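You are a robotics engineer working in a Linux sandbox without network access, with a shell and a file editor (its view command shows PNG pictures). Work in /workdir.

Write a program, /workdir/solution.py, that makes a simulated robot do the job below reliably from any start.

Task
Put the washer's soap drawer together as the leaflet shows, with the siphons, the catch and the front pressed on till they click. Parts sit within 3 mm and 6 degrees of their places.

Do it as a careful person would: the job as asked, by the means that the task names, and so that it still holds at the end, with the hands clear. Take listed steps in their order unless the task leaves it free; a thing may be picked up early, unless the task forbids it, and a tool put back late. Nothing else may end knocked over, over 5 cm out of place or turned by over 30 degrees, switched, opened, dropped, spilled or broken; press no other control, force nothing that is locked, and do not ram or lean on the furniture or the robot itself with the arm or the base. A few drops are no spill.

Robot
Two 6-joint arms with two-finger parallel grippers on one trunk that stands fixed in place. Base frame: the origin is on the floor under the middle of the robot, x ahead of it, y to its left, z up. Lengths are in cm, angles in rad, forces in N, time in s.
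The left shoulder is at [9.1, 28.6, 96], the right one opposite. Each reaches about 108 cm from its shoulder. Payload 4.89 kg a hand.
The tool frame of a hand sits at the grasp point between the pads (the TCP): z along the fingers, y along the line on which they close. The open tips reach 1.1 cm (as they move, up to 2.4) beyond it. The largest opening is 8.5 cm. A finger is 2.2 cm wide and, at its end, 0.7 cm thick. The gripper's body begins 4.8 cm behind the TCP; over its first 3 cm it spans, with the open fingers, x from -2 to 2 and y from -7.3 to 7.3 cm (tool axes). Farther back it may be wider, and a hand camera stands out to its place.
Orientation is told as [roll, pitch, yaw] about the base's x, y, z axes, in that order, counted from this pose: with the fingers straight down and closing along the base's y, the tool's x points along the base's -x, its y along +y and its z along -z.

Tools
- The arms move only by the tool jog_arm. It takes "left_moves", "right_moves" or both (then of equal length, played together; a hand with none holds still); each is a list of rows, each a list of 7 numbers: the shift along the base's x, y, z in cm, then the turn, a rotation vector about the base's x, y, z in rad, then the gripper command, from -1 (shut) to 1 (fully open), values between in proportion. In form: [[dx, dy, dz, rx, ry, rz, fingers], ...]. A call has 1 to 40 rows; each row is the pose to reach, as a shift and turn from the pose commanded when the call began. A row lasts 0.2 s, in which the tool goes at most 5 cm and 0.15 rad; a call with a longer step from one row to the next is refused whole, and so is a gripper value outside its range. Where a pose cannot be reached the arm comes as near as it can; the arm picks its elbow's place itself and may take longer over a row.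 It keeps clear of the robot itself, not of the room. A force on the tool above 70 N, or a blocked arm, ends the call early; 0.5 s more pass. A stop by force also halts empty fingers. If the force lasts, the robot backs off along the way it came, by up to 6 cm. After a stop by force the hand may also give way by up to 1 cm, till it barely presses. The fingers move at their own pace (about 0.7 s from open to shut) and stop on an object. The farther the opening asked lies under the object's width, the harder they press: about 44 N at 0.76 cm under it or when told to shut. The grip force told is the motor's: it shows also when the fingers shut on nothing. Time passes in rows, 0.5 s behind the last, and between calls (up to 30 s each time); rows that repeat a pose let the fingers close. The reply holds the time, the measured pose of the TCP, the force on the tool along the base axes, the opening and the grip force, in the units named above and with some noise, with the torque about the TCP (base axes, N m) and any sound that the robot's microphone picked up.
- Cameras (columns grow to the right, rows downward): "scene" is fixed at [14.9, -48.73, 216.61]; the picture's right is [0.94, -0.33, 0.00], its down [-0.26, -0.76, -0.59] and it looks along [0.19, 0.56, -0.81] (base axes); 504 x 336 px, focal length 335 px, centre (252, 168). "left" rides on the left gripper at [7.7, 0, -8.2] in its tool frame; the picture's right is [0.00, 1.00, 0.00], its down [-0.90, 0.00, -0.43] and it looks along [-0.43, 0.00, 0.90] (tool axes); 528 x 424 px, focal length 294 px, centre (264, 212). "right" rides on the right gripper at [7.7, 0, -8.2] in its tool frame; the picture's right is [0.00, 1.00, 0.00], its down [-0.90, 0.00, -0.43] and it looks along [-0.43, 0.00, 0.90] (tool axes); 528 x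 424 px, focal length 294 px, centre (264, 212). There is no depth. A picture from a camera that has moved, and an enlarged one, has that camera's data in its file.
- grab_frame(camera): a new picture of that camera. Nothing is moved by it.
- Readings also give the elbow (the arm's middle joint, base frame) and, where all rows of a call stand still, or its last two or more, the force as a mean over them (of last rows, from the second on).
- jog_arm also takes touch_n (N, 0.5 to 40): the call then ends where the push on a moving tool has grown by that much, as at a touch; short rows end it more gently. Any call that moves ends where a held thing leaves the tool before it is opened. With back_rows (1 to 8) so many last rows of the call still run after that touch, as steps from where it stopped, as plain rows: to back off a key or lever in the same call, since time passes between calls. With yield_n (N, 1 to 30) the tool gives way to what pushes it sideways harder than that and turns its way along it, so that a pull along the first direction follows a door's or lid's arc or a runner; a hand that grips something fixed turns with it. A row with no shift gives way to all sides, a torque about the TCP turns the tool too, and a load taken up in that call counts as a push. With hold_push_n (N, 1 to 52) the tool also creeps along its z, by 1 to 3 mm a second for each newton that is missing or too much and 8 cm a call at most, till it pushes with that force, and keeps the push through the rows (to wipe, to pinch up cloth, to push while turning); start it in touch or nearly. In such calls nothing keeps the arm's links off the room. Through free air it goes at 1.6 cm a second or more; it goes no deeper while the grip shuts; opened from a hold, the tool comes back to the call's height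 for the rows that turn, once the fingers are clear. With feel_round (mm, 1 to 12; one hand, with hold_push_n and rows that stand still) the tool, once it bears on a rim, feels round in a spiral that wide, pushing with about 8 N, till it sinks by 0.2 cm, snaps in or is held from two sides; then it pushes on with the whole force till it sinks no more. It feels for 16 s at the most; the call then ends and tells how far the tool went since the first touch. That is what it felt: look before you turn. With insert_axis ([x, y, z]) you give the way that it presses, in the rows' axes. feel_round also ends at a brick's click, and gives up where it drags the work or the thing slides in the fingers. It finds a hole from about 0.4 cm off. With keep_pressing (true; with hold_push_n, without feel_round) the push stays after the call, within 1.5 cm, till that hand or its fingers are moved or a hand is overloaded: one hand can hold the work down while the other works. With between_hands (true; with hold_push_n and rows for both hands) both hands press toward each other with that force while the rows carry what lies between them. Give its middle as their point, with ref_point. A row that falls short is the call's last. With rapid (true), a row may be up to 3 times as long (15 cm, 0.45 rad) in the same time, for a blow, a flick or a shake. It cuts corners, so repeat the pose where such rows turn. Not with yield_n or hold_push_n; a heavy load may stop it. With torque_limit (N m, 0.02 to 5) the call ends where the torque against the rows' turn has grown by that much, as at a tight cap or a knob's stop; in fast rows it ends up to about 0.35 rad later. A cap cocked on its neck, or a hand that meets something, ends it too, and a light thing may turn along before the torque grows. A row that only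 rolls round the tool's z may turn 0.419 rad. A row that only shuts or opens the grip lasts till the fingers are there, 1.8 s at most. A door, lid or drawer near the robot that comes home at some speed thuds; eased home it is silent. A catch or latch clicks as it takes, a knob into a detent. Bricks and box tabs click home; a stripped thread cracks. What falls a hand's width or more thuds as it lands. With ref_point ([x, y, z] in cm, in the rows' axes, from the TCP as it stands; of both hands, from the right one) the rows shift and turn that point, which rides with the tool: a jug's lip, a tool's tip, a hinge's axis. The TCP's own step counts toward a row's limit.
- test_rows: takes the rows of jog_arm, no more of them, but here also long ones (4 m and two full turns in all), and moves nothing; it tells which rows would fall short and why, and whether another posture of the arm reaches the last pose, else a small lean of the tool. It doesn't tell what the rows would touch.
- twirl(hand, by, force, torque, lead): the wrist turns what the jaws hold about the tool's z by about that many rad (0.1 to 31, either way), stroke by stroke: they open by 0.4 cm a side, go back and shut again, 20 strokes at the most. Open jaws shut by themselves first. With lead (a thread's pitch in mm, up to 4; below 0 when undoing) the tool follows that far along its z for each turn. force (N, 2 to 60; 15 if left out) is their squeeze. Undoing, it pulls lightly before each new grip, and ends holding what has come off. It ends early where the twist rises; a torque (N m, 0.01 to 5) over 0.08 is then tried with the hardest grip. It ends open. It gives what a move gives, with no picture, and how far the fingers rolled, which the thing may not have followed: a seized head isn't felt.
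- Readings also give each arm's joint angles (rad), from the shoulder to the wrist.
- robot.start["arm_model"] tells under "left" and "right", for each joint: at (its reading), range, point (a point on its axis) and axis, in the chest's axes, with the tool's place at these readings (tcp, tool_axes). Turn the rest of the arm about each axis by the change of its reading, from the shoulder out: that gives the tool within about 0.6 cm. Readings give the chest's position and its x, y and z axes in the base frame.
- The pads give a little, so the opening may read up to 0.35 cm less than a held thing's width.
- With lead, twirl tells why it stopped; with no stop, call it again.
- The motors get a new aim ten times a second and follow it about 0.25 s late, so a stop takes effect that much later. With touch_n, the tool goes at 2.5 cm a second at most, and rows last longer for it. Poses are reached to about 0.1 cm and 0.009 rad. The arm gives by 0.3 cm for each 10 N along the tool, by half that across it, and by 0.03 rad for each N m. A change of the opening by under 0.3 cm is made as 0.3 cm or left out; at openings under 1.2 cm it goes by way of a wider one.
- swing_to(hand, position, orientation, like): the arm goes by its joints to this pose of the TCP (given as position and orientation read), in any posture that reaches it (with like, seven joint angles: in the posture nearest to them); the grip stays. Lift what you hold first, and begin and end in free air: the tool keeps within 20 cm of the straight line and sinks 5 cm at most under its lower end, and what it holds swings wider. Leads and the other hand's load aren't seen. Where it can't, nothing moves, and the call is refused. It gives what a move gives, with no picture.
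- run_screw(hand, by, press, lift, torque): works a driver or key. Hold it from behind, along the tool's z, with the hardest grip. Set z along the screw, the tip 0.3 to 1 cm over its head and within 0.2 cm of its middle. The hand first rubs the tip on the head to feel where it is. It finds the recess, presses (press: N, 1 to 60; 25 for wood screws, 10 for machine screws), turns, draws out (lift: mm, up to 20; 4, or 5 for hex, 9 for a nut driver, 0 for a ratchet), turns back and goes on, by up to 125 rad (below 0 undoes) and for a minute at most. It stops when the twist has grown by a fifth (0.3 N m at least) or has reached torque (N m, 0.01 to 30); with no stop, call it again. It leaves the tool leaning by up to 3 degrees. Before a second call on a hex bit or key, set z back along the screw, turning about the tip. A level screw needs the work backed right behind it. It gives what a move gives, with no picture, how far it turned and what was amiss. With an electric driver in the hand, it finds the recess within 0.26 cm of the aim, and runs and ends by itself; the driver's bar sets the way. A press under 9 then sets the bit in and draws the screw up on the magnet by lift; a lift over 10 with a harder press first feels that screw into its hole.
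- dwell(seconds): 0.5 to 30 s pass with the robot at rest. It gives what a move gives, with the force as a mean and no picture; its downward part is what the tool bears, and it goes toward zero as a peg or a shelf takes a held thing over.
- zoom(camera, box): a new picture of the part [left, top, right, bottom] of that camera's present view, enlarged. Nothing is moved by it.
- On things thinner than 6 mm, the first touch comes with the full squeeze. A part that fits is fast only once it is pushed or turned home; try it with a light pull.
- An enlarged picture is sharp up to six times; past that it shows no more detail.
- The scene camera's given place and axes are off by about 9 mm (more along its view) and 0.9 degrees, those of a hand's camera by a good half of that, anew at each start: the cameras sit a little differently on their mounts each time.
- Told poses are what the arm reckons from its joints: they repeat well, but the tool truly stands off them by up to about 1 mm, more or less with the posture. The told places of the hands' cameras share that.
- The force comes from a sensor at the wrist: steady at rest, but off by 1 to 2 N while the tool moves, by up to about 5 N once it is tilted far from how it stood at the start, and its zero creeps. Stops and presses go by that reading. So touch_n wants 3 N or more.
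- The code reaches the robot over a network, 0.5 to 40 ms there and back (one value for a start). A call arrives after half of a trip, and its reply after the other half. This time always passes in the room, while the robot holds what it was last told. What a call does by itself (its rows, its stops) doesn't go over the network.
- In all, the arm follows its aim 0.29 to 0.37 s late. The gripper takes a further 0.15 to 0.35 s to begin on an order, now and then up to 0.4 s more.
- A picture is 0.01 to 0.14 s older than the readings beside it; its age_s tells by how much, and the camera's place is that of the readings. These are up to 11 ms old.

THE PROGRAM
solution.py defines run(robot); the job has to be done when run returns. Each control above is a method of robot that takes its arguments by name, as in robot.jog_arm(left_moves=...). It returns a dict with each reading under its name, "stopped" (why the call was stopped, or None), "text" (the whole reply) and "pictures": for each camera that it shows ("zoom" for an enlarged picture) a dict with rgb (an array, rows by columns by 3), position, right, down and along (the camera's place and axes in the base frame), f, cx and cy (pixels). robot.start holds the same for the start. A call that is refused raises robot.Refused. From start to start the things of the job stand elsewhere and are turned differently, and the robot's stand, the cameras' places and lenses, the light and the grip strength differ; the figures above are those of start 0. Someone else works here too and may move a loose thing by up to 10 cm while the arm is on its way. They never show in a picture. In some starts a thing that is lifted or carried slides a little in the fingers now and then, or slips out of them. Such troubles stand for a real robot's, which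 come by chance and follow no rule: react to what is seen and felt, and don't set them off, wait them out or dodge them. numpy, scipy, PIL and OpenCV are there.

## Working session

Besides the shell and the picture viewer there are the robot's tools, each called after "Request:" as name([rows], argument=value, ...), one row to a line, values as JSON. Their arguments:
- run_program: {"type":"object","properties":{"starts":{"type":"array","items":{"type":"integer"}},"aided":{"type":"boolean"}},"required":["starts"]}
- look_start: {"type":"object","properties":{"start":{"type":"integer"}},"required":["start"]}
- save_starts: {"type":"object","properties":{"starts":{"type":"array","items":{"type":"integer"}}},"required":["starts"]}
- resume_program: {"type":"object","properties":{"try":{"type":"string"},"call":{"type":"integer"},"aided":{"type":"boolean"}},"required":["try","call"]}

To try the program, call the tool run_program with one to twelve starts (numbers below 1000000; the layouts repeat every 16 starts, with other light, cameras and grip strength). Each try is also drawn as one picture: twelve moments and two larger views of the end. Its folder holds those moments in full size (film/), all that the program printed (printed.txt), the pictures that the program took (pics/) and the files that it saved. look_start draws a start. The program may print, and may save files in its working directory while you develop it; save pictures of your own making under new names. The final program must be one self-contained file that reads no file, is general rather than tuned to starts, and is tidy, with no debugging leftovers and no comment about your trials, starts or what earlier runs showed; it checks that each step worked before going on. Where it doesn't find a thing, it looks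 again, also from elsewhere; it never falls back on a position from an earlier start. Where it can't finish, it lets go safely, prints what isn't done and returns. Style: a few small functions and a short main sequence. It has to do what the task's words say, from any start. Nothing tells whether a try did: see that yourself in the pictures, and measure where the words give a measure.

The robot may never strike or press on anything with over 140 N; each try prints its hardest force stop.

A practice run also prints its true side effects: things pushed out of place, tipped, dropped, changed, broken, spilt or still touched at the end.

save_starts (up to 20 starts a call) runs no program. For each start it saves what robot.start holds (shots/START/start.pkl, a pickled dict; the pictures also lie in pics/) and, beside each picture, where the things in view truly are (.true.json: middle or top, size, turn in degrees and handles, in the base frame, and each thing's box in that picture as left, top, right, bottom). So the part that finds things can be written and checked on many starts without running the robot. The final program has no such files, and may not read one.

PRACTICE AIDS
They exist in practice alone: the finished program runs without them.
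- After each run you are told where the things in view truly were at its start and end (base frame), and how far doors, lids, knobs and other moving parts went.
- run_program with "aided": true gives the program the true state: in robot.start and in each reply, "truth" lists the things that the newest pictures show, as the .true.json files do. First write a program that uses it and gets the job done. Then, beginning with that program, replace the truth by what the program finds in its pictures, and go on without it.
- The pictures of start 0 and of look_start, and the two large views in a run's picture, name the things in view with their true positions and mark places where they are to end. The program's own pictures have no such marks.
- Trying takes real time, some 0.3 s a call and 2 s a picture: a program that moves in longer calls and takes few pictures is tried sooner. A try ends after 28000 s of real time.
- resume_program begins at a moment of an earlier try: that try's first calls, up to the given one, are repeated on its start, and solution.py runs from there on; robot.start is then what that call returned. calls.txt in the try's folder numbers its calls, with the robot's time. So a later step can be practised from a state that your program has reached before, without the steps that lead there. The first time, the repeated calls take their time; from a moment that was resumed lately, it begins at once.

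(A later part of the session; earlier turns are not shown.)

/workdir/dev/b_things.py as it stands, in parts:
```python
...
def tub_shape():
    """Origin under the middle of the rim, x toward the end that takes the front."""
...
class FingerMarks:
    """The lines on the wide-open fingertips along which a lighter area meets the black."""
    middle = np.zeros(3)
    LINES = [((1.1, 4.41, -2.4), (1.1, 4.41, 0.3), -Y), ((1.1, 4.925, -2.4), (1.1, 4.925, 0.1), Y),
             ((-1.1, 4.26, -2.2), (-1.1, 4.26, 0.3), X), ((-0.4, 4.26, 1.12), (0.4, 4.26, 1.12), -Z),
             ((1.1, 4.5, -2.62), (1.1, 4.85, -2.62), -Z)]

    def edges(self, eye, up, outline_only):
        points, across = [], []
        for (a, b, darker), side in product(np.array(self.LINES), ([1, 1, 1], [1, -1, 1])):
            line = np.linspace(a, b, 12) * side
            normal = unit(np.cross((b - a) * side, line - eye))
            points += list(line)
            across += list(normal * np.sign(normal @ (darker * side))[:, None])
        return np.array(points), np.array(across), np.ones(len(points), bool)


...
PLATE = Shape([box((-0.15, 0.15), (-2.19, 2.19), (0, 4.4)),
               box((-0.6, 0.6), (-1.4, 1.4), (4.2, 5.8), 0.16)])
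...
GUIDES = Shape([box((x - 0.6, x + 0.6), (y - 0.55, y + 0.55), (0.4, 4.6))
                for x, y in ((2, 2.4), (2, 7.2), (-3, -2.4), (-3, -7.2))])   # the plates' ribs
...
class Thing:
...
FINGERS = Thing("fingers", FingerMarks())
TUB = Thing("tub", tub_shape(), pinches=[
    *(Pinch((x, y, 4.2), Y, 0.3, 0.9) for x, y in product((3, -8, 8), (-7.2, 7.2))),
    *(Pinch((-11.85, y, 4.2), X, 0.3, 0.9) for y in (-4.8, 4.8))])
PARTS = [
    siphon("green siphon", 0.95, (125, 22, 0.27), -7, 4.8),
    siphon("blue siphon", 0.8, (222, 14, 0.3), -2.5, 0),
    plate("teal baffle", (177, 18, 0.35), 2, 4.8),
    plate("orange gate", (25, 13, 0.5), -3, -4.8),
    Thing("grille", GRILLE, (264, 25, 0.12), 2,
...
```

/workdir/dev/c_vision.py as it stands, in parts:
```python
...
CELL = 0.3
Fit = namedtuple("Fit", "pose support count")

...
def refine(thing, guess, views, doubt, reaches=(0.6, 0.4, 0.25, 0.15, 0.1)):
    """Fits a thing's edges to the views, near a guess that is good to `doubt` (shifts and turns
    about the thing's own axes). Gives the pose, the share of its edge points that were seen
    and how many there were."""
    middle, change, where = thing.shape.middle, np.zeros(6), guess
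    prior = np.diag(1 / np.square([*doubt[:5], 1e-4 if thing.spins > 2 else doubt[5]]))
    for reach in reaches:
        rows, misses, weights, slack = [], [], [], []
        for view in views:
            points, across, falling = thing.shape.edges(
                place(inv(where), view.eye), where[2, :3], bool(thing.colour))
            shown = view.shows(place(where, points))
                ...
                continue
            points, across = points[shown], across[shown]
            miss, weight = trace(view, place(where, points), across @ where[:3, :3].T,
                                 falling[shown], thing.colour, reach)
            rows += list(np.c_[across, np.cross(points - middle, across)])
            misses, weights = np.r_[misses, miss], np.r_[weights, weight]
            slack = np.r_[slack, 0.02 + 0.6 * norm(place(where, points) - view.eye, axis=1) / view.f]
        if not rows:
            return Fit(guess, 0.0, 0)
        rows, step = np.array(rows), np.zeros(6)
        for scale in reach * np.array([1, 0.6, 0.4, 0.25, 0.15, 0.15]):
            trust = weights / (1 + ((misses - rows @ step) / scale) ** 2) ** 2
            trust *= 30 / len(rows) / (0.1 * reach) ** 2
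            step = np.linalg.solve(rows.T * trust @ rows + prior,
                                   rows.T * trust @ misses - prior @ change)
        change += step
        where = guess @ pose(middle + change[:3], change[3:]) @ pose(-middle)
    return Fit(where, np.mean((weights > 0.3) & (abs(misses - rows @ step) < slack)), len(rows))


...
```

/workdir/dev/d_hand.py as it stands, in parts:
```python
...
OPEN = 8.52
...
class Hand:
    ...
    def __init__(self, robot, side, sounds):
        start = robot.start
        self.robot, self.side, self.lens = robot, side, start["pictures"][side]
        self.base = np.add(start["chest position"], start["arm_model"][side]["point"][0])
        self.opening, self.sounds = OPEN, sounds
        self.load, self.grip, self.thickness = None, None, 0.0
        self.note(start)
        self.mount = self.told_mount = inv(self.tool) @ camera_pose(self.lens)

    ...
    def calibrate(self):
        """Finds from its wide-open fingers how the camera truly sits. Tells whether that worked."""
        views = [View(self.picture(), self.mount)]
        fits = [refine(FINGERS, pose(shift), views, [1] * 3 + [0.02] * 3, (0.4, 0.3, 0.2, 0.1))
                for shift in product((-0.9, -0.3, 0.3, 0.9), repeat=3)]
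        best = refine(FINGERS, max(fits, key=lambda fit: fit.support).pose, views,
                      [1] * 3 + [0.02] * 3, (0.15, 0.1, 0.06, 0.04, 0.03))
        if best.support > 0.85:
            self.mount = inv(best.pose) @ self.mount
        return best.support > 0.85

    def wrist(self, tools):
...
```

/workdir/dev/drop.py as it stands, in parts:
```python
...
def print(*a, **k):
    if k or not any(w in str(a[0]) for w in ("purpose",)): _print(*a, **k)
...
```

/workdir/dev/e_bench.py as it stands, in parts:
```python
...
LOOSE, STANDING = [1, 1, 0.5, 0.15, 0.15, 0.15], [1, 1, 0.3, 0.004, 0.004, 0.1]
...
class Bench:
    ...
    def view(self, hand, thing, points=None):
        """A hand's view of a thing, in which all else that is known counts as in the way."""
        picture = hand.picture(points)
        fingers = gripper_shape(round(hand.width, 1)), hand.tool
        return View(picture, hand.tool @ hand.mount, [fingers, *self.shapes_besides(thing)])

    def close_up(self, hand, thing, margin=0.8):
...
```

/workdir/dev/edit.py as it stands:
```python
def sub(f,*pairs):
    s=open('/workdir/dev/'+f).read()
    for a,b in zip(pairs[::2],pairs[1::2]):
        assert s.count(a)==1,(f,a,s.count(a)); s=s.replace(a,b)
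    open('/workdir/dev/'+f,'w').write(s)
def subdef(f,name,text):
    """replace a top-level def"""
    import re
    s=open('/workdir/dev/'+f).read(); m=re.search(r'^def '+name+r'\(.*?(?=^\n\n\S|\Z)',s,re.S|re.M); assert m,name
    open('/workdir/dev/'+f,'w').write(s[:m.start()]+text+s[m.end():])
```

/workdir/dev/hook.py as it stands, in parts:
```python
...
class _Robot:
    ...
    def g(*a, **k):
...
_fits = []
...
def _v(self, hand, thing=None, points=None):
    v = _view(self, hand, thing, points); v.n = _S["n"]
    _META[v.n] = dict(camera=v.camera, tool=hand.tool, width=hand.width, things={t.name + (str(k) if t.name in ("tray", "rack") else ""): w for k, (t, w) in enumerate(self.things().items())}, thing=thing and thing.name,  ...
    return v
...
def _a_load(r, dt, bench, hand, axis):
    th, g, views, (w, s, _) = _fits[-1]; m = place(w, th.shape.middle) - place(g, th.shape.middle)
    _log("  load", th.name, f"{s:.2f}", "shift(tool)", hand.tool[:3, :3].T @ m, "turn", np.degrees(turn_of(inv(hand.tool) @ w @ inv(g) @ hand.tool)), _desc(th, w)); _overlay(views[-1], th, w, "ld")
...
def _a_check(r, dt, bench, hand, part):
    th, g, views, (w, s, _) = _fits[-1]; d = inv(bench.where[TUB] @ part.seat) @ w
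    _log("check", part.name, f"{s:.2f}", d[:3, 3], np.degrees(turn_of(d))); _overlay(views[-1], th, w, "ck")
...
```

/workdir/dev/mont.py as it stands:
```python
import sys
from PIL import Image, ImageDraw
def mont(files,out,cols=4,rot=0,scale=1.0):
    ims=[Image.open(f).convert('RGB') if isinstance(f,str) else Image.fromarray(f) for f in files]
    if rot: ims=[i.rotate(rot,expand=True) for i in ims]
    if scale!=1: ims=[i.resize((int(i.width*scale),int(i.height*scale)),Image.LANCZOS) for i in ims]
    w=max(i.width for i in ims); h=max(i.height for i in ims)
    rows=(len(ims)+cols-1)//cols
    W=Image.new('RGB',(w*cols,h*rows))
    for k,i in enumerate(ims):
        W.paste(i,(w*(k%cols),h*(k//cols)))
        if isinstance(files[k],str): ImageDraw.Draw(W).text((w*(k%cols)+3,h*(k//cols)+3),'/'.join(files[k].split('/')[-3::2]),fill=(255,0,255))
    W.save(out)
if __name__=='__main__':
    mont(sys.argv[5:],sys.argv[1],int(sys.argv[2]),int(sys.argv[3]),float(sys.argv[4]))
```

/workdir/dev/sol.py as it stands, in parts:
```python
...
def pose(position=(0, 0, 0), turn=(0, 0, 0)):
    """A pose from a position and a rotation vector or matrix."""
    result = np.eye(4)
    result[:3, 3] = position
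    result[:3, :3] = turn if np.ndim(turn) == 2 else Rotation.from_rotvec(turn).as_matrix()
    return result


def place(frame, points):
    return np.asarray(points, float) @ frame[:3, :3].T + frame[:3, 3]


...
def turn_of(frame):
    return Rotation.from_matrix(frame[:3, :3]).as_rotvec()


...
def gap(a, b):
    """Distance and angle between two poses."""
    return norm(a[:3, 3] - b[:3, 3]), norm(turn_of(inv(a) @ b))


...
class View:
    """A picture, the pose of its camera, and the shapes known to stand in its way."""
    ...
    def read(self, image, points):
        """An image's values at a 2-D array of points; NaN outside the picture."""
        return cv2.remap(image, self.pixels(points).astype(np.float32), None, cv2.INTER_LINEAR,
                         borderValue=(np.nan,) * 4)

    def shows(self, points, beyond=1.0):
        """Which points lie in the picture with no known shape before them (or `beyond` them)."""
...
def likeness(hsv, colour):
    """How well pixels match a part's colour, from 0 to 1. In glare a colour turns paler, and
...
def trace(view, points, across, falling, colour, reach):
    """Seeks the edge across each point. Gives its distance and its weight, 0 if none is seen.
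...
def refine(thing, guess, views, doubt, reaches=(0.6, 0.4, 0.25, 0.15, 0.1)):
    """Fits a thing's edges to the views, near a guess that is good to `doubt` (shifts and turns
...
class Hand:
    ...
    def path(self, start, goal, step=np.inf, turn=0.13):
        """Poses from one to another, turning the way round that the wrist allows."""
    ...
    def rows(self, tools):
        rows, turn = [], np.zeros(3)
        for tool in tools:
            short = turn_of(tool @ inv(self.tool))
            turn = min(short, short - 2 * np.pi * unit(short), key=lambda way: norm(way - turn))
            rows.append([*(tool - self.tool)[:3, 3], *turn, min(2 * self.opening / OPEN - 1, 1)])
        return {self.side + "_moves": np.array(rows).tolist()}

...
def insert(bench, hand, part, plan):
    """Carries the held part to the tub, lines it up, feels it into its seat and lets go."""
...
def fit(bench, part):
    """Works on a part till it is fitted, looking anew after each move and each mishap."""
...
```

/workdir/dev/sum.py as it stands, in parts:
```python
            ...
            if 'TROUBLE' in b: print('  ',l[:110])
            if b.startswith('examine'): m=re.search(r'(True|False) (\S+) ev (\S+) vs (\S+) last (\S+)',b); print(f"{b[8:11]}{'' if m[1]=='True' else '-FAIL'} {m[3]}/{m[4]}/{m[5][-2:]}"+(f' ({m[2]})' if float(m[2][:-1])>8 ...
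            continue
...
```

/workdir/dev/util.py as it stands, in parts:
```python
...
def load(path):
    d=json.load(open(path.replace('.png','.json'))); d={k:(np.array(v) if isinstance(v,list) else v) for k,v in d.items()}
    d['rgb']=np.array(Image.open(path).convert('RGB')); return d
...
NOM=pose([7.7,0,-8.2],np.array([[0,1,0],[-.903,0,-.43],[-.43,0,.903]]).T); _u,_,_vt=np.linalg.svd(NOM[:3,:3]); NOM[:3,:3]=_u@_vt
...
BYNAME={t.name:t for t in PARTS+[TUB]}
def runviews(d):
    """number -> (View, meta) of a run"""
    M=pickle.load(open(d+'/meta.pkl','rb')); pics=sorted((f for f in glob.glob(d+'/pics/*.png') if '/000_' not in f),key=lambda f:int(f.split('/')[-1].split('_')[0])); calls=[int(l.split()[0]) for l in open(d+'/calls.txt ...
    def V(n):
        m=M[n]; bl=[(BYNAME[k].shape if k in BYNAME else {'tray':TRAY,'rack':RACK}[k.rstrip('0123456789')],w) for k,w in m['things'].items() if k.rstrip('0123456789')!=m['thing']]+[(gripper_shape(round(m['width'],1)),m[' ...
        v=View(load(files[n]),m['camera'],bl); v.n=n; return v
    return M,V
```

View /tmp/m.png

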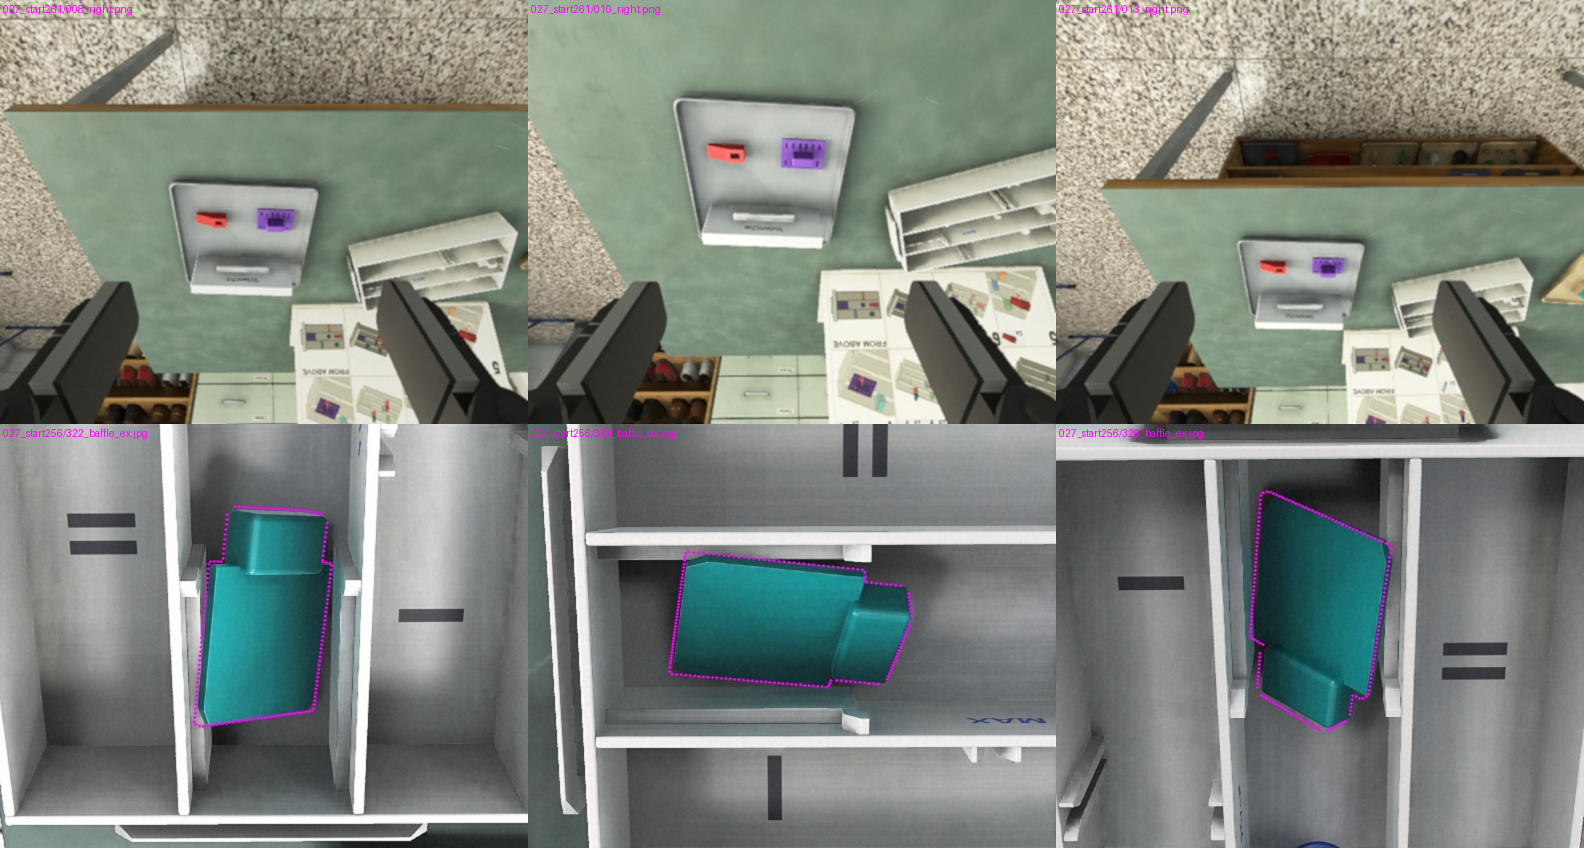

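```bash
cd /workdir
cat > /tmp/cal.py <<'E'
import sys; sys.path.insert(0,'/workdir/dev')
from util import *
R=[]
for d in sorted(glob.glob('/workdir/runs/02[4-7]_start*')):
    S=json.load(open(d+'/pics/000_left.json'))
    for side in('left','right'):
        fs=[f for f in sorted(glob.glob(d+f'/pics/0[012]?_{side}.png')) if '/000_' not in f]
        for f in fs[:6 if '261' in d else 1]:
            p=load(f); v=[View(p,NOM)]
            fits=[refine(FINGERS,pose(s),v,[1]*3+[.02]*3,(.4,.3,.2,.1)) for s in product((-.9,-.3,.3,.9),repeat=3)]
            b0=max(fits,key=lambda f:f.support)
            b=refine(FINGERS,b0.pose,v,[1]*3+[.02]*3,(.15,.1,.06,.04,.03))
            R.append((b.support,b0.support,f[14:],b.pose[:3,3],turn_of(b.pose),sum(gap(q.pose,b.pose)[0]<.1 for q in fits)))
R.sort(key=lambda r:r[0])
for r in R[:22]: print(f'{r[0]:.2f} {r[1]:.2f}',*r[2:])
print(len(R),np.std([r[3] for r in R],0),np.std([r[4] for r in R],0)); print([r for r in R if '256' in r[2]])
E
python3 /tmp/cal.py
```

```text
0.72 0.69 027_start261/pics/020_right.png [ 0.503 -0.217 -1.393] [ 0.006  0.003 -0.001] 1
0.76 0.76 027_start261/pics/015_right.png [ 0.503 -0.224 -1.392] [ 0.005  0.003 -0.004] 1
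0.81 0.81 027_start261/pics/010_right.png [ 0.5   -0.224 -1.397] [ 0.003  0.001 -0.005] 1
0.81 0.81 027_start261/pics/013_right.png [ 0.501 -0.219 -1.397] [ 0.005  0.    -0.002] 1
0.81 0.81 027_start261/pics/008_right.png [ 0.501 -0.216 -1.393] [ 0.006  0.002 -0.001] 2
0.82 0.82 027_start261/pics/018_right.png [ 0.5   -0.218 -1.399] [ 0.005 -0.001 -0.002] 1
0.88 0.89 024_start223/pics/008_right.png [ 0.087 -0.444 -0.164] [ 0.006  0.004 -0.007] 7
0.88 0.88 026_start253/pics/008_right.png [-0.389  0.033 -0.348] [-0.003  0.007 -0.004] 3
0.91 0.92 025_start230/pics/004_left.png [ 0.227 -0.031 -0.481] [0.013 0.005 0.015] 5
0.92 0.92 024_start223/pics/004_left.png [ 0.136 -0.396 -0.173] [ 0.007 -0.005  0.002] 7
0.92 0.93 025_start230/pics/008_right.png [ 0.117  0.052 -0.144] [ 0.001 -0.008 -0.004] 5
0.93 0.93 024_start209/pics/007_right.png [-0.449  0.209 -0.891] [-0.006 -0.008  0.   ] 4
0.94 0.94 024_start208/pics/008_right.png [-0.056 -0.001 -0.419] [0.004 0.002 0.005] 2
0.94 0.94 024_start221/pics/008_right.png [ 0.475 -0.206 -0.762] [ 0.01  -0.005  0.013] 3
0.94 0.93 025_start232/pics/008_right.png [-0.022  0.58  -0.814] [ 0.001 -0.004  0.001] 2
0.94 0.94 025_start237/pics/008_right.png [ 0.224 -0.067 -0.827] [0.    0.012 0.   ] 1
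0.94 0.94 025_start239/pics/008_right.png [ 0.12  -0.145 -0.902] [-0.003 -0.008  0.003] 6
0.94 0.94 026_start241/pics/008_right.png [-0.207  0.057 -0.349] [-0.006 -0.012 -0.001] 7
0.94 0.94 026_start250/pics/008_right.png [0.126 0.308 0.1  ] [ 0.003 -0.009 -0.001] 9
0.94 0.94 027_start271/pics/008_right.png [ 0.349  0.356 -0.601] [ 0.007  0.009 -0.004] 4
0.95 0.95 024_start211/pics/008_right.png [ 0.548  0.014 -0.336] [0.    0.005 0.008] 2
0.95 0.95 024_start218/pics/008_right.png [-0.11   0.225 -0.134] [-0.007  0.003 -0.004] 6
77 [0.319 0.34  0.637] [0.006 0.006 0.006]
[(np.float64(0.9666666666666667), np.float64(0.9666666666666667), '027_start256/pics/008_right.png', array([-0.434,  0.079,  0.378]), array([ 0.001,  0.009, -0.002]), np.int64(5)), (np.float64(0.9833333333333333), np.float64(0.9833333333333333), '027_start256/pics/004_left.png', array([-0.514, -0.457,  0.805]), array([ 0.007,  0.001, -0.006]), np.int64(6))]
```

```bash
cd /workdir; grep -E "examine|suspects" runs/027_start256/log.txt | head -12 | cut -c1-150; python3 - <<'E'
import sys,glob; sys.path.insert(0,'/workdir/dev')
from mont import mont
d='/workdir/runs/027_start256/ov/'
f=sorted(glob.glob(d+'*tub_ex*'))[:2]+sorted(glob.glob(d+'*tub_tr*'))[:1]+sorted(glob.glob(d+'*siphon_ex*'))[7:8]+sorted(glob.glob(d+'*siphon_tr*'))[4:5]+sorted(glob.glob(d+'*baffle_tr*'))[:1]
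mont(f,'/tmp/m.png',3)
E
cat > /tmp/cal2.py <<'E'
import sys; sys.path.insert(0,'/workdir/dev')
from util import *
R=[]
for d in sorted(glob.glob('/workdir/runs/02[5-7]_start*')):
    for side in('left','right'):
        f=[f for f in sorted(glob.glob(d+f'/pics/0[012]?_{side}.png')) if '/000_' not in f][0]
        v=[View(load(f),NOM)]; t=time.process_time()
        xy=np.arange(-1,1.1,.5)
        fits=[refine(FINGERS,pose(s),v,[1]*3+[.02]*3,(.4,.3,.2,.1)) for s in product(xy,xy,np.arange(-1.8,1.9,.6))]
        b=max(fits,key=lambda f:f.support); t=time.process_time()-t
        wrong=max(q.support for q in fits if gap(q.pose,b.pose)[0]>.2)
        R.append((b.support,wrong,f[14:],sum(gap(q.pose,b.pose)[0]<.1 for q in fits),t))
R.sort(key=lambda r:r[0]-r[1])
for r in R[:8]: print(f'{r[0]:.2f} {r[1]:.2f}',*r[2:])
print('max wrong',max(r[1] for r in R),'min hits',sorted(r[3] for r in R)[:8])
E
python3 /tmp/cal2.py
```

```text
[  8    18] suspects tub 1.2s [91.  7. 76.]
[ 10    22] suspects tub 1.2s [88. -2. 77.]
[ 16    32] examine tub True 5.6s ev 322 vs 195 last 0.54 [90.28  4.35 76.86] yaw -106.9 up [ 0. -0.  1.] ERR [-0.82 -2.15  0.36] truth yaw -107.0 til
[ 19    49] suspects green siphon 0.2s [84. 40. 76.]
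[ 23    61] suspects green siphon 0.0s
[ 25    64] suspects green siphon 0.0s
[ 28    72] suspects green siphon 0.1s [84. 40. 76.]
[ 34    83] examine green siphon True 1.2s ev 164 vs 0 last 0.74 [83.46 39.95 77.17] yaw -166.4 up [-0.  0.  1.] ERR [-0.14  0.05  0.07] truth yaw -91
[ 36    87] suspects blue siphon 0.3s [84. 50. 77.] [88. 72. 76.]
[ 42    97] examine blue siphon False 4.9s ev -118 vs -118 last 0.00 [82.3  66.14 77.24] yaw 0.0 up [0. 0. 1.] ERR [-1.4  16.24  0.14] truth yaw -91.0
[ 45   111] suspects blue siphon 0.0s
[ 47   114] suspects blue siphon 0.0s
0.88 0.70 026_start253/pics/008_right.png 11 0.7664263079999998
0.98 0.73 026_start255/pics/004_left.png 14 0.7847897260000032
0.80 0.54 027_start261/pics/008_right.png 8 0.7264205669999981
0.99 0.73 026_start250/pics/004_left.png 15 0.7686063820000015
0.94 0.66 027_start271/pics/008_right.png 6 0.7157995820000025
0.98 0.69 025_start238/pics/003_left.png 16 0.7806678390000013
0.97 0.68 027_start256/pics/008_right.png 8 0.7444057149999992
0.94 0.63 025_start237/pics/008_right.png 7 0.791597329
max wrong 0.7333333333333333 min hits [np.int64(6), np.int64(7), np.int64(8), np.int64(8), np.int64(8), np.int64(8), np.int64(9), np.int64(9)]
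```

View /tmp/m.png

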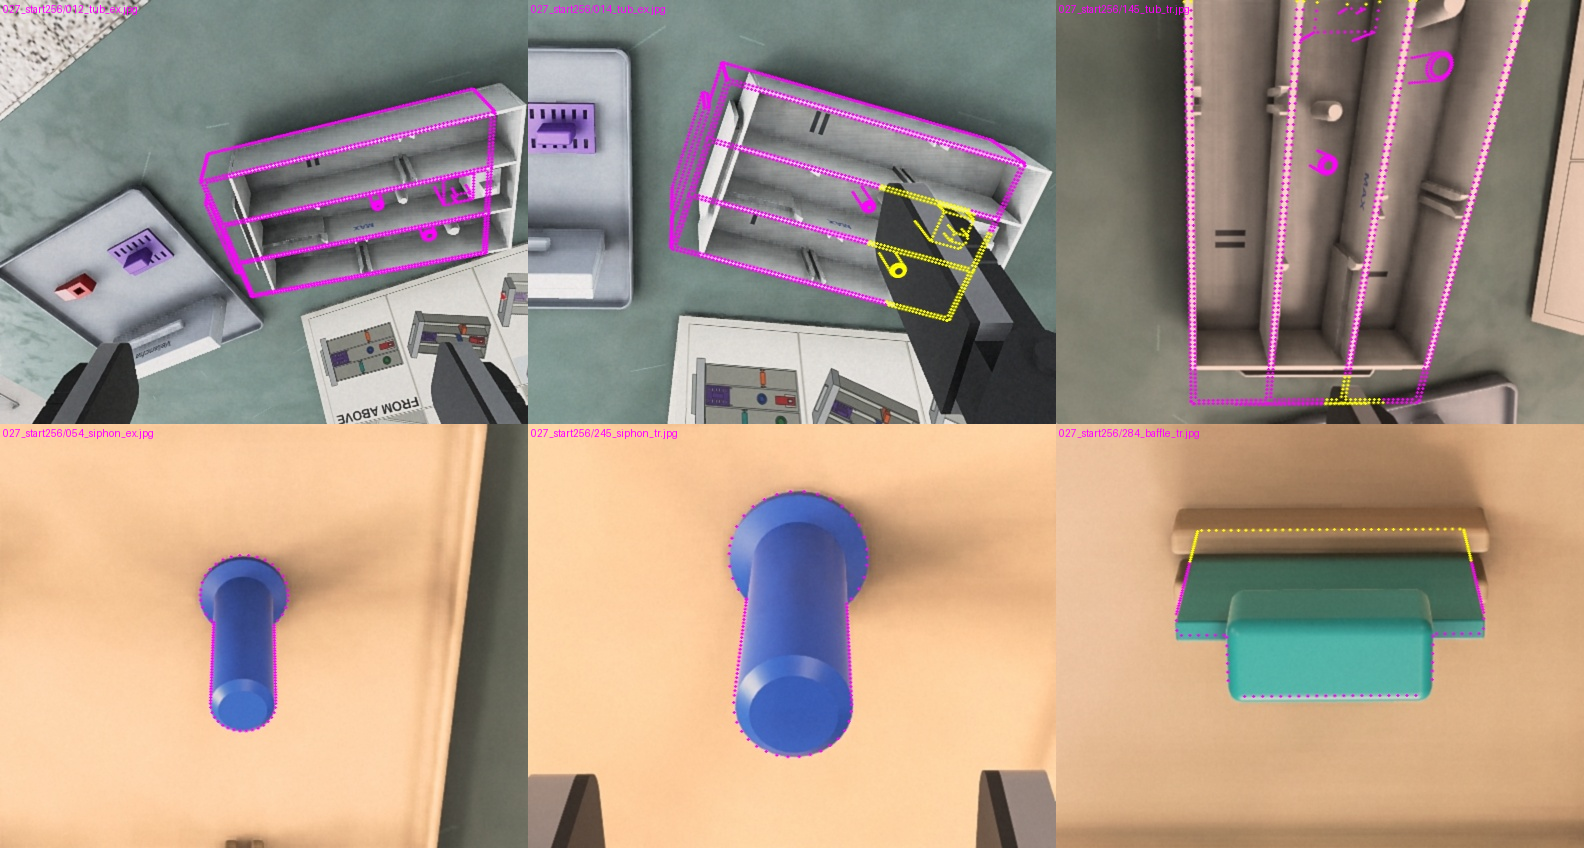

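```bash
cd /workdir; cat > /tmp/wb.py <<'E'
import sys,os,collections; sys.path.insert(0,'/workdir/dev')
from util import *
R=collections.defaultdict(list)
for d in sorted(glob.glob('/workdir/runs/02[2-7]_start*')):
    if not os.path.exists(d+'/meta.pkl') or '261' in d: continue
    M,V=runviews(d); ref={}
    for side in('left','right'):
        f=[f for f in sorted(glob.glob(d+f'/pics/0[012]?_{side}.png')) if '/000_' not in f][0]
        p=load(f); n=next(n for n,m in sorted(M.items()) if (m['thing']=='green siphon' if side=='left' else m['thing']=='catch') and m.get('tag')=='ex')
        v=View(p,inv(M[n]['tool'])@M[n]['camera'])
        pts=np.array([np.linspace((1.1,s*4.67,-2.3),(1.1,s*4.67,0),20) for s in(1,-1)])
        c=v.read(v.rgb,pts).reshape(-1,3).mean(0); ref[side]=c
    last=max(n for n in M if M[n].get('tag')=='ex' and M[n]['thing']=='tray'); W=M[last]['things']
    for th in PARTS[:6]:
        ns=[n for n,m in M.items() if m['thing']==th.name and m.get('tag')=='ex' and n<last][-3:]
        px=[]
        for n in ns:
            v=V(n); w=W[th.name]; P,A,_=th.shape.edges(place(inv(w),v.eye),w[2,:3],True); Q=place(w,P-.12*A)
            Q=Q[(Q[:,2]>w[2,3]+1.5*(th.shape is PLATE))&v.shows(Q)]; px.append(v.read(v.rgb,Q[None])[0])
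        px=np.vstack(px); c=ref['left' if th in PARTS[:4] else 'right']; o=[]
        for g in(np.ones(3),c.mean()/c):
            h=cv2.cvtColor((px*g).astype('f4')[None],cv2.COLOR_RGB2HSV)[0]; off=(h[:,0]-th.colour[0]+180)%360-180
            o+=[*np.percentile(off,(15,50,85)),np.percentile(h[:,1],20),likeness(h,th.colour).mean()]
        R[th.name].append(o+[*(c/c.mean()),c.mean()])
np.set_printoptions(precision=2)
for k,v in R.items():
    v=np.array(v); print(k,len(v))
    for t,f in(('mean',np.mean),('std ',np.std),('min ',np.min),('max ',np.max)): print('  ',t,f(v,0)[:5],f(v,0)[5:10],f(v,0)[10:] if 'green' in k or 'catch' in k else '')
E
python3 /tmp/wb.py
```

```text
green siphon 47
   mean [-17.4    4.19   8.66   0.44   0.85] [-18.03   4.46   8.69   0.44   0.85] [  1.     1.01   1.   131.49]
   std  [9.12 5.08 3.99 0.02 0.07] [6.78 2.8  1.05 0.02 0.05] [ 0.03  0.01  0.04 15.82]
   min  [-45.52 -11.33  -1.13   0.38   0.65] [-41.48  -5.67   5.49   0.38   0.75] [ 0.93  0.97  0.91 88.5 ]
   max  [-5.67 11.3  18.11  0.49  0.96] [-9.29  8.23 10.1   0.47  0.94] [  1.12   1.03   1.08 169.21]
blue siphon 47
   mean [-4.3   0.71  5.73  0.49  0.92] [-3.85  1.13  5.69  0.49  0.92] 
   std  [1.84 1.29 6.51 0.04 0.06] [1.94 1.1  1.36 0.03 0.05] 
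   min  [-9.28 -1.84  1.81  0.36  0.63] [-8.28 -2.28  3.66  0.37  0.78] 
   max  [-1.35  4.93 49.02  0.55  1.  ] [-0.41  3.37 11.72  0.57  0.99] 
teal baffle 47
   mean [-7.18  0.41  2.76  0.49  0.84] [-6.43  1.03  3.43  0.48  0.84] 
   std  [7.57 3.51 2.78 0.06 0.06] [4.71 1.4  1.43 0.06 0.05] 
   min  [-43.38  -7.44  -3.59   0.28   0.58] [-24.09  -1.8    0.5    0.29   0.66] 
   max  [5.66 7.34 8.47 0.61 0.91] [0.53 3.86 6.   0.59 0.93] 
orange gate 47
   mean [-0.94  3.79 12.01  0.61  0.9 ] [-1.35  3.26 10.75  0.61  0.9 ] 
   std  [1.89 2.89 5.43 0.1  0.11] [1.58 2.47 3.19 0.09 0.1 ] 
   min  [-6.02 -1.9   3.44  0.13  0.41] [-3.97 -1.13  5.04  0.22  0.51] 
   max  [ 4.75 12.3  39.66  0.75  1.  ] [ 2.54  8.94 17.3   0.74  1.  ] 
grille 47
   mean [-2.15  4.29  7.62  0.37  0.95] [-1.39  5.29  8.97  0.38  0.96] 
   std  [4.91 5.25 6.71 0.06 0.06] [2.16 3.17 4.69 0.06 0.05] 
   min  [-13.94  -7.22  -5.04   0.19   0.75] [-5.68 -1.6  -0.04  0.23  0.82] 
   max  [13.42 20.32 28.96  0.48  1.  ] [ 4.2  11.79 19.19  0.49  1.  ] 
catch 47
   mean [5.3  7.29 8.49 0.45 0.98] [5.38 7.05 8.03 0.46 0.98] [  0.99   1.01   1.   101.21]
   std  [2.97 1.94 2.35 0.06 0.04] [1.   0.59 0.76 0.06 0.04] [ 0.03  0.01  0.03 12.35]
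   min  [-7.98  1.41  2.76  0.24  0.87] [2.19 5.76 6.71 0.2  0.86] [ 0.91  0.99  0.92 81.82]
   max  [10.24 12.18 16.02  0.58  1.  ] [6.98 8.54 9.74 0.59 1.  ] [  1.07   1.03   1.09 131.45]
```

```bash
cd /workdir/dev; python3 - <<'E'
from edit import *
sub('b_things.py','''    """The lines on the wide-open fingertips along which a lighter area meets the black."""
    middle = np.zeros(3)
''','''    """The lines on the wide-open fingertips along which a grey area meets the black."""
    middle = np.zeros(3)
    GREY = np.array([np.linspace((1.1, y, -2.3), (1.1, y, 0), 20) for y in (-4.67, 4.67)])
''')
sub('d_hand.py','''        """Finds from its wide-open fingers how the camera truly sits. Tells whether that worked."""
        views = [View(self.picture(), self.mount)]
        fits = [refine(FINGERS, pose(shift), views, [1] * 3 + [0.02] * 3, (0.4, 0.3, 0.2, 0.1))
                for shift in product((-0.9, -0.3, 0.3, 0.9), repeat=3)]
        best = refine(FINGERS, max(fits, key=lambda fit: fit.support).pose, views,
                      [1] * 3 + [0.02] * 3, (0.15, 0.1, 0.06, 0.04, 0.03))
        if best.support > 0.85:
            self.mount = inv(best.pose) @ self.mount
        return best.support > 0.85
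''','''        """Finds from its wide-open fingers how the camera truly sits, and how it tints grey.
        Tells whether that worked."""
        view, doubt = View(self.picture(), self.mount), [1] * 3 + [0.02] * 3
        aside, ahead = np.linspace(-1, 1, 5), np.linspace(-2.4, 2.4, 9)
        best, *others = sorted((refine(FINGERS, pose(shift), [view], doubt, (0.4, 0.3, 0.2, 0.1))
                                for shift in product(aside, aside, ahead)),
                               key=lambda fit: -fit.support)
        rival = next(fit for fit in others if gap(fit.pose, best.pose)[0] > 0.2)
        if best.support < max(0.6, 1.15 * rival.support):
            return False
        fingers = refine(FINGERS, best.pose, [view], doubt, (0.15, 0.1, 0.06, 0.04, 0.03)).pose
        grey = np.nanmean(view.read(view.rgb, place(fingers, FingerMarks.GREY)), (0, 1))
        self.mount, self.balance = inv(fingers) @ self.mount, grey.max() / grey
        return True
''','''        self.opening, self.sounds = OPEN, sounds
''','''        self.opening, self.sounds, self.balance = OPEN, sounds, np.ones(3)
''')
sub('e_bench.py','''        picture = hand.picture(points)
        fingers =''','''        picture = hand.picture(points)
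        if thing.colour:
            picture = {**picture, "rgb": (picture["rgb"] * hand.balance).clip(max=255)}
        fingers =''')
sub('hook.py','''width=hand.width, things''','''width=hand.width, balance=hand.balance, things''')
sub('util.py','''        v=View(load(files[n]),m['camera'],bl)''','''        p=load(files[n]); bal=m.get('balance') if bal is None else bal
        if bal is not None and m['thing'] in BYNAME and BYNAME[m['thing']].colour: p['rgb']=(p['rgb']*bal).clip(max=255)
        v=View(p,m['camera'],bl)''','    def V(n):\n        m=M[n]','    def V(n,bal=None):\n        m=M[n]')
E
cat > /tmp/wb2.py <<'E'
import sys,os,collections,re; sys.path.insert(0,'/workdir/dev')
from util import *
R=collections.defaultdict(list)
for d in sorted(glob.glob('/workdir/runs/02[3467]_start*')):
    if not os.path.exists(d+'/meta.pkl') or '261' in d: continue
    M,V=runviews(d); bal={}
    for side in('left','right'):
        f=[f for f in sorted(glob.glob(d+f'/pics/0[012]?_{side}.png')) if '/000_' not in f][0]
        n=next(n for n,m in sorted(M.items()) if (m['thing']=='green siphon' if side=='left' else m['thing']=='catch') and m.get('tag')=='ex')
        mount=inv(M[n]['tool'])@M[n]['camera']; v=View(load(f),mount); g=np.nanmean(v.read(v.rgb,FingerMarks.GREY),(0,1)); bal[side]=mount,g.max()/g
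    for l in open(d+'/log.txt'):
        m=re.match(r'\[\s*(\d+)\s+\d+\]\s+(track|check) (?!tub|front)',l)
        if not m: continue
        n=int(m[1]); q=M[n]; th=BYNAME[q['thing']]; mount=inv(q['tool'])@q['camera']
        b=min(bal.values(),key=lambda e:gap(e[0],mount)[0])[1]; w=q['things'][th.name] if m[2]=='track' else q['things']['tub']@th.seat
        r=[]
        for k in(None,b):
            v=V(n,k)
            if m[2]=='check': v.blockers.append((GUIDES,q['things']['tub']))
            r.append(refine(th,w,[v],STANDING if w[2,2]>.999 else LOOSE))
        if r[0].count>25: R[m[2],th.name].append((r[0].support,r[1].support,norm(place(r[0].pose,th.shape.middle)-place(r[1].pose,th.shape.middle))))
for k,v in sorted(R.items()):
    v=np.array(v); print(k,len(v),'raw',np.percentile(v[:,0],(0,5,50)).round(2),'wb',np.percentile(v[:,1],(0,5,50)).round(2),'shift',np.percentile(v[:,2],(50,95)).round(3))
E
python3 /tmp/wb2.py
```

```text
('check', 'blue siphon') 29 raw [0.4  0.52 0.75] wb [0.53 0.55 0.76] shift [0.007 0.089]
('check', 'catch') 28 raw [0.91 0.93 0.97] wb [0.88 0.93 0.97] shift [0.001 0.038]
('check', 'green siphon') 29 raw [0.38 0.39 0.55] wb [0.38 0.45 0.52] shift [0.002 0.086]
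('check', 'grille') 29 raw [0.61 0.83 0.94] wb [0.6  0.72 0.94] shift [0.    0.033]
('check', 'orange gate') 29 raw [0.76 0.77 0.97] wb [0.76 0.77 0.98] shift [0.003 0.043]
('check', 'teal baffle') 29 raw [0.65 0.71 0.97] wb [0.7  0.73 0.95] shift [0.003 0.084]
('track', 'blue siphon') 105 raw [0.38 0.43 0.73] wb [0.42 0.44 0.68] shift [0.003 0.025]
('track', 'catch') 105 raw [0.87 0.92 0.96] wb [0.87 0.92 0.96] shift [0.002 0.017]
('track', 'green siphon') 102 raw [0.49 0.52 0.77] wb [0.49 0.52 0.76] shift [0.002 0.023]
('track', 'grille') 104 raw [0.81 0.93 0.99] wb [0.8  0.93 0.99] shift [0.001 0.007]
('track', 'orange gate') 99 raw [0.45 0.66 0.97] wb [0.42 0.66 0.99] shift [0.001 0.209]
('track', 'teal baffle') 111 raw [0.36 0.5  0.89] wb [0.35 0.55 0.86] shift [0.003 0.144]
```

```bash
cd /workdir/dev; cat > /tmp/dir.py <<'E'
import sys,os,re; sys.path.insert(0,'/workdir/dev')
from util import *
def shares(th,w,v):
    P,A,F=th.shape.edges(place(inv(w),v.eye),w[2,:3],False); s=v.shows(place(w,P)); P,A,F=P[s],A[s],F[s]
    miss,wt=trace(v,place(w,P),A@w[:3,:3].T,F,None,.1); seen=(wt>.3)&(abs(miss)<.02+.6*norm(place(w,P)-v.eye,axis=1)/v.f)
    k=abs(A[:,0])>abs(A[:,1]); return seen.mean(),seen[k].mean() if k.any() else 1,k.sum(),seen[~k].mean()
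G=[];B=[]
for d in sorted(glob.glob('/workdir/runs/02[3-7]_start*')):
    if not os.path.exists(d+'/meta.pkl') or '261' in d: continue
    M,V=runviews(d)
    for k,l in enumerate(l for l in open(d+'/log.txt') if ']   track tub' in l):
        n=int(l[1:l.index(']')].split()[0]); v=V(n); w=M[n]['things']['tub']
        G.append((*shares(TUB,refine(TUB,w,[v],STANDING).pose,v),d[-12:],n))
        if k%4==0:
            s=np.random.choice((-1,1))*np.random.uniform(1.2,6); B.append((*shares(TUB,refine(TUB,w@pose((s,0,0)),[v],STANDING).pose,v),d[-12:],n,s))
G.sort(key=lambda r:r[1]); B.sort(key=lambda r:-r[1])
f=lambda r:' '.join(f'{x:.2f}' if isinstance(x,float) else str(x) for x in r)
print(len(G),len(B)); print('\n'.join(map(f,G[:12]))); print(np.percentile([r[1] for r in G],(2,5,50))); print('\n'.join(map(f,B[:6]))); print(np.percentile([r[1] for r in B],(50,90,97)),np.percentile([r[0] for r in B],(5,50,95)))
E
python3 /tmp/dir.py
```

```text
926 244
0.97 0.00 1 0.97 023_start112 640
0.60 0.05 128 0.74 027_start256 148
0.53 0.06 235 0.72 027_start256 145
0.83 0.09 98 0.97 026_start247 410
0.62 0.14 64 0.72 027_start256 150
0.87 0.24 41 0.94 026_start253 179
0.79 0.48 64 0.86 023_start105 99
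0.91 0.49 57 0.97 023_start108 224
0.99 0.50 4 1.00 024_start218 316
0.90 0.50 52 0.96 024_start222 354
0.96 0.50 20 0.99 025_start228 324
0.99 0.50 6 1.00 025_start229 323
[0.57  0.645 0.894]
0.98 0.71 28 1.00 024_start220 345 -1.28
0.50 0.69 13 0.49 026_start253 330 4.61
0.50 0.62 16 0.50 026_start251 309 4.73
0.43 0.50 20 0.43 026_start255 307 5.08
0.35 0.49 35 0.33 023_start106 363 4.24
0.71 0.35 140 0.81 024_start221 367 2.30
[0.094 0.172 0.33 ] [0.28  0.568 0.756]
```

```bash
cd /workdir/dev; python3 - <<'E'
from edit import *
sub('c_vision.py','Fit = namedtuple("Fit", "pose support count")','''# A fitted pose, the share of its edge points that were seen, how many there were, and the
# lesser of the shares seen of its lengthwise and of its crosswise edges.
Fit = namedtuple("Fit", "pose support count weakest")''',
'''    about the thing's own axes). Gives the pose, the share of its edge points that were seen
    and how many there were."""''','''    about the thing's own axes)."""''',
'return Fit(guess, 0.0, 0)','return Fit(guess, 0.0, 0, 1.0)',
'''    return Fit(where, np.mean((weights > 0.3) & (abs(misses - rows @ step) < slack)), len(rows))
''','''    seen, crosswise = (weights > 0.3) & (abs(misses - rows @ step) < slack), np.less(*abs(rows.T[:2]))
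    weakest = min((seen[some].sum() + 6) / (some.sum() + 6) for some in (crosswise, ~crosswise))
    return Fit(where, seen.mean(), len(rows), weakest)
''')
sub('b_things.py','TUB = Thing("tub", tub_shape(), pinches=[','TUB = Thing("tub", tub_shape(), proof=0.62, pinches=[')
sub('hook.py','(w, s, _) = _fits[-1]; m =','(w, s, *_) = _fits[-1]; m =','(w, s, _) = _fits[-1]; d =','(w, s, *_) = _fits[-1]; d =')
E
cat > /tmp/dir.py <<'E'
import sys,os,re,collections; sys.path.insert(0,'/workdir/dev')
from util import *
G=collections.defaultdict(list);B=collections.defaultdict(list); X_=[]
for d in sorted(glob.glob('/workdir/runs/02[3467]_start*')):
    if not os.path.exists(d+'/meta.pkl') or '261' in d: continue
    M,V=runviews(d); L=open(d+'/log.txt').read().split('\n')
    X_+=[(float(re.search(r'last (\S+)',l)[1]),d[-12:],l[:5]) for l in L if 'examine tub True' in l]
    for k,l in enumerate(l for l in L if ']   track ' in l):
        n=int(l[1:l.index(']')].split()[0]); v=V(n); th=BYNAME[M[n]['thing']]; w=M[n]['things'][th.name]; db=STANDING if w[2,2]>.999 else LOOSE
        f=refine(th,w,[v],db); G[th.name].append((round(f.weakest,2),round(f.support,2),f.count,d[-3:],n))
        if k%3==0:
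            a=np.random.rand()*6.3; f=refine(th,pose(np.random.uniform(1.5,6)*np.array([np.cos(a),np.sin(a),0]))@w,[v],db); B[th.name].append((f.weakest,f.support,f.count))
for k in G:
    b=np.array(B[k]); p=BYNAME[k].proof/2; old=(b[:,2]>25)&(b[:,1]<p)
    print(k,len(G[k]),[tuple(map(str,x)) for x in sorted(G[k])[:3]],'caught old %.2f new %.2f either %.2f'%(old.mean(),(b[:,0]<p).mean(),(old|(b[:,0]<.22)).mean()))
print(sorted(X_)[:6])
E
python3 /tmp/dir.py | tr -d "'"; cat psim.py | head -50
```

```text
tub 674 [(0.09, 0.54, 849, 256, 145), (0.1, 0.6, 609, 256, 148), (0.14, 0.84, 616, 247, 410)] caught old 0.75 new 0.99 either 0.96
green siphon 102 [(0.39, 0.49, 129, 256, 177), (0.41, 0.51, 131, 208, 128), (0.42, 0.52, 127, 112, 125)] caught old 0.71 new 0.53 either 0.71
blue siphon 108 [(0.32, 0.38, 104, 256, 247), (0.34, 0.43, 107, 247, 169), (0.35, 0.44, 108, 111, 166)] caught old 0.58 new 0.53 either 0.58
teal baffle 111 [(0.31, 0.41, 96, 220, 179), (0.33, 0.39, 90, 256, 284), (0.33, 0.42, 164, 111, 347)] caught old 0.81 new 0.76 either 0.81
orange gate 99 [(0.41, 0.62, 74, 217, 239), (0.42, 0.45, 154, 109, 309), (0.46, 0.7, 99, 247, 243)] caught old 0.82 new 0.82 either 0.85
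grille 104 [(0.56, 0.81, 176, 220, 257), (0.71, 0.86, 176, 241, 283), (0.82, 0.92, 196, 111, 499)] caught old 0.83 new 0.86 either 0.86
catch 105 [(0.58, 0.87, 133, 209, 326), (0.6, 0.88, 131, 241, 327), (0.6, 0.88, 139, 209, 324)] caught old 0.83 new 0.83 either 0.86
front 129 [(0.44, 0.75, 431, 109, 497), (0.55, 0.88, 261, 105, 624), (0.56, 0.76, 374, 220, 435)] caught old 0.74 new 0.91 either 0.79
[(0.54, 027_start256, [ 16 ), (0.61, 026_start255, [117 ), (0.72, 024_start220, [464 ), (0.72, 026_start253, [289 ), (0.73, 023_start105, [495 ), (0.73, 023_start106, [255 )]
"""offline check of the planner: perfect execution from every rest"""
from util import *
import collections
class FR:
    def __init__(s,n): s.start=pickle.load(open(f'/workdir/shots/{n}/start.pkl','rb'))
Hand.reaches=lambda s,*t: True
def layout(n):
    b=Bench(FR(n)); T={}
    for f in glob.glob(f'/workdir/shots/{n}/pics/*.true.json'):
        d=json.load(open(f)); d=d if isinstance(d,list) else d['things']
        T.update({t['name']:t for t in d})
    for k,th in NAMES.items():
        if k not in T: return None
        b.where[th]=tpose(T[k])
    b.where[TUB][2,3]=74; b.leaflet=b.where[TUB][:3,3].copy()
    for p in PARTS: b.where[p][2,3]=74.4
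    for p in PARTS[2:4]: b.where[Thing('rack',RACK)]=b.where[p]
    b.where[Thing('tray',TRAY)]=pose([*np.mean([b.middle(p) for p in PARTS[:4]],0)[:2],74],yaw_of(b.where[PARTS[2]])*Z)
    g=b.where[PARTS[4]]; c=(b.middle(PARTS[4])+b.middle(PARTS[5]))/4+b.middle(PARTS[6])/2
    b.where[Thing('tray',TRAY)]=pose([*c[:2],74],yaw_of(g)*Z)
    def spare(tub): return min(b.hand_for(b.middle(p)).spare(tool_pose(place(tub@p.seat,p.top)+7*Z,(0,0,0))) for p in PARTS)
    if spare(b.where[TUB])<1:
        while spare(b.where[TUB])<1.6: b.where[TUB]=pose(-X)@b.where[TUB]
    return b
STABLE={0:[(1,0,-.08),-Z],2:[(1,0,.1),(-1,0,.1),-Z,Y],4:[-Z,(0,.81,-.59),(.82,0,-.58),Y],5:[Y,-Y,(-.3,0,-.95),-Z,X],6:[Y,X,(-1,0,.3),(-1,0,-.3),-Z]}
def trial(n,k,up,rng,verbose=False):
    b=layout(n)
    if b is None: return None
    part=PARTS[k]; b.done=PARTS[:k]; home=b.middle(part); rack=b.where[part]
    for _ in range(300):
        spot=np.r_[home[:2]+rng.uniform(-7,7,2),74.4]; w=part.shape.resting(np.array(up,float),rng.uniform(0,6.3),spot)
        if part.shape is PLATE and up is Y: w=part.shape.resting(Y,0,np.r_[home[:2],74.4]); w=pose(home)@pose(turn=(yaw_of(rack)-yaw_of(w)+np.pi*rng.integers(2))*Z)@pose(-home)@w; break
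        if not any(part.shape.meets(o.shape,inv(w)@at,.05) for o,at in b.things().items() if o is not part): break
    b.where[part]=w; log=[]
    for step in range(7):
        b.daring=.3*(step+1); hand=b.hand_for(b.middle(part))
        if plan_fitting(b,hand,part): return step,log
        for th in sorted(PARTS[k:],key=lambda t:(t is not part)*norm(place(b.where[t],t.shape.samples[:,:3])-b.middle(part),axis=1).min()):
            if th is not part and norm(place(b.where[th],th.shape.samples[:,:3])-b.middle(part),axis=1).min()>part.shape.radius+4: continue
            p=plan_righting(b,b.hand_for(b.middle(th)),th)
            if p:
                g=p.goal.copy(); lift=place(g,th.shape.corners)[:,2].min()-74.4; g[2,3]-=lift; u=g[2,:3]
                if th.shape is PLATE and abs(u[0])<.9: g=th.shape.resting(np.array([np.sign(u[0]),0,.1]),yaw_of(g),np.r_[place(g,th.shape.middle)[:2],74.4])
                if th is PARTS[4] and .5<u[2]<.99: g=th.shape.resting(Z,yaw_of(g),np.r_[place(g,th.shape.middle)[:2],74.4])
                if th is PARTS[5] and abs(u[1])>.3 and abs(u[1])<.99: g=th.shape.resting(Z if u[2]>0 else np.sign(u[1])*Y,yaw_of(g),np.r_[place(g,th.shape.middle)[:2],74.4])
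                if th is PARTS[5] and .9<abs(u[0])<.99: g=th.shape.resting(X if u[0]>0 else Z,yaw_of(g),np.r_[place(g,th.shape.middle)[:2],74.4])
                b.where[th]=g; log.append(('' if th is part else th.name[:4])+','.join('%.1f'%x for x in u).replace('-0.0','0').replace('0.0','0')+('^' if lift>.1 else '')); break
        else: return 99,log+['NOPLAN']
    return 98,log
if __name__=='__main__':
```

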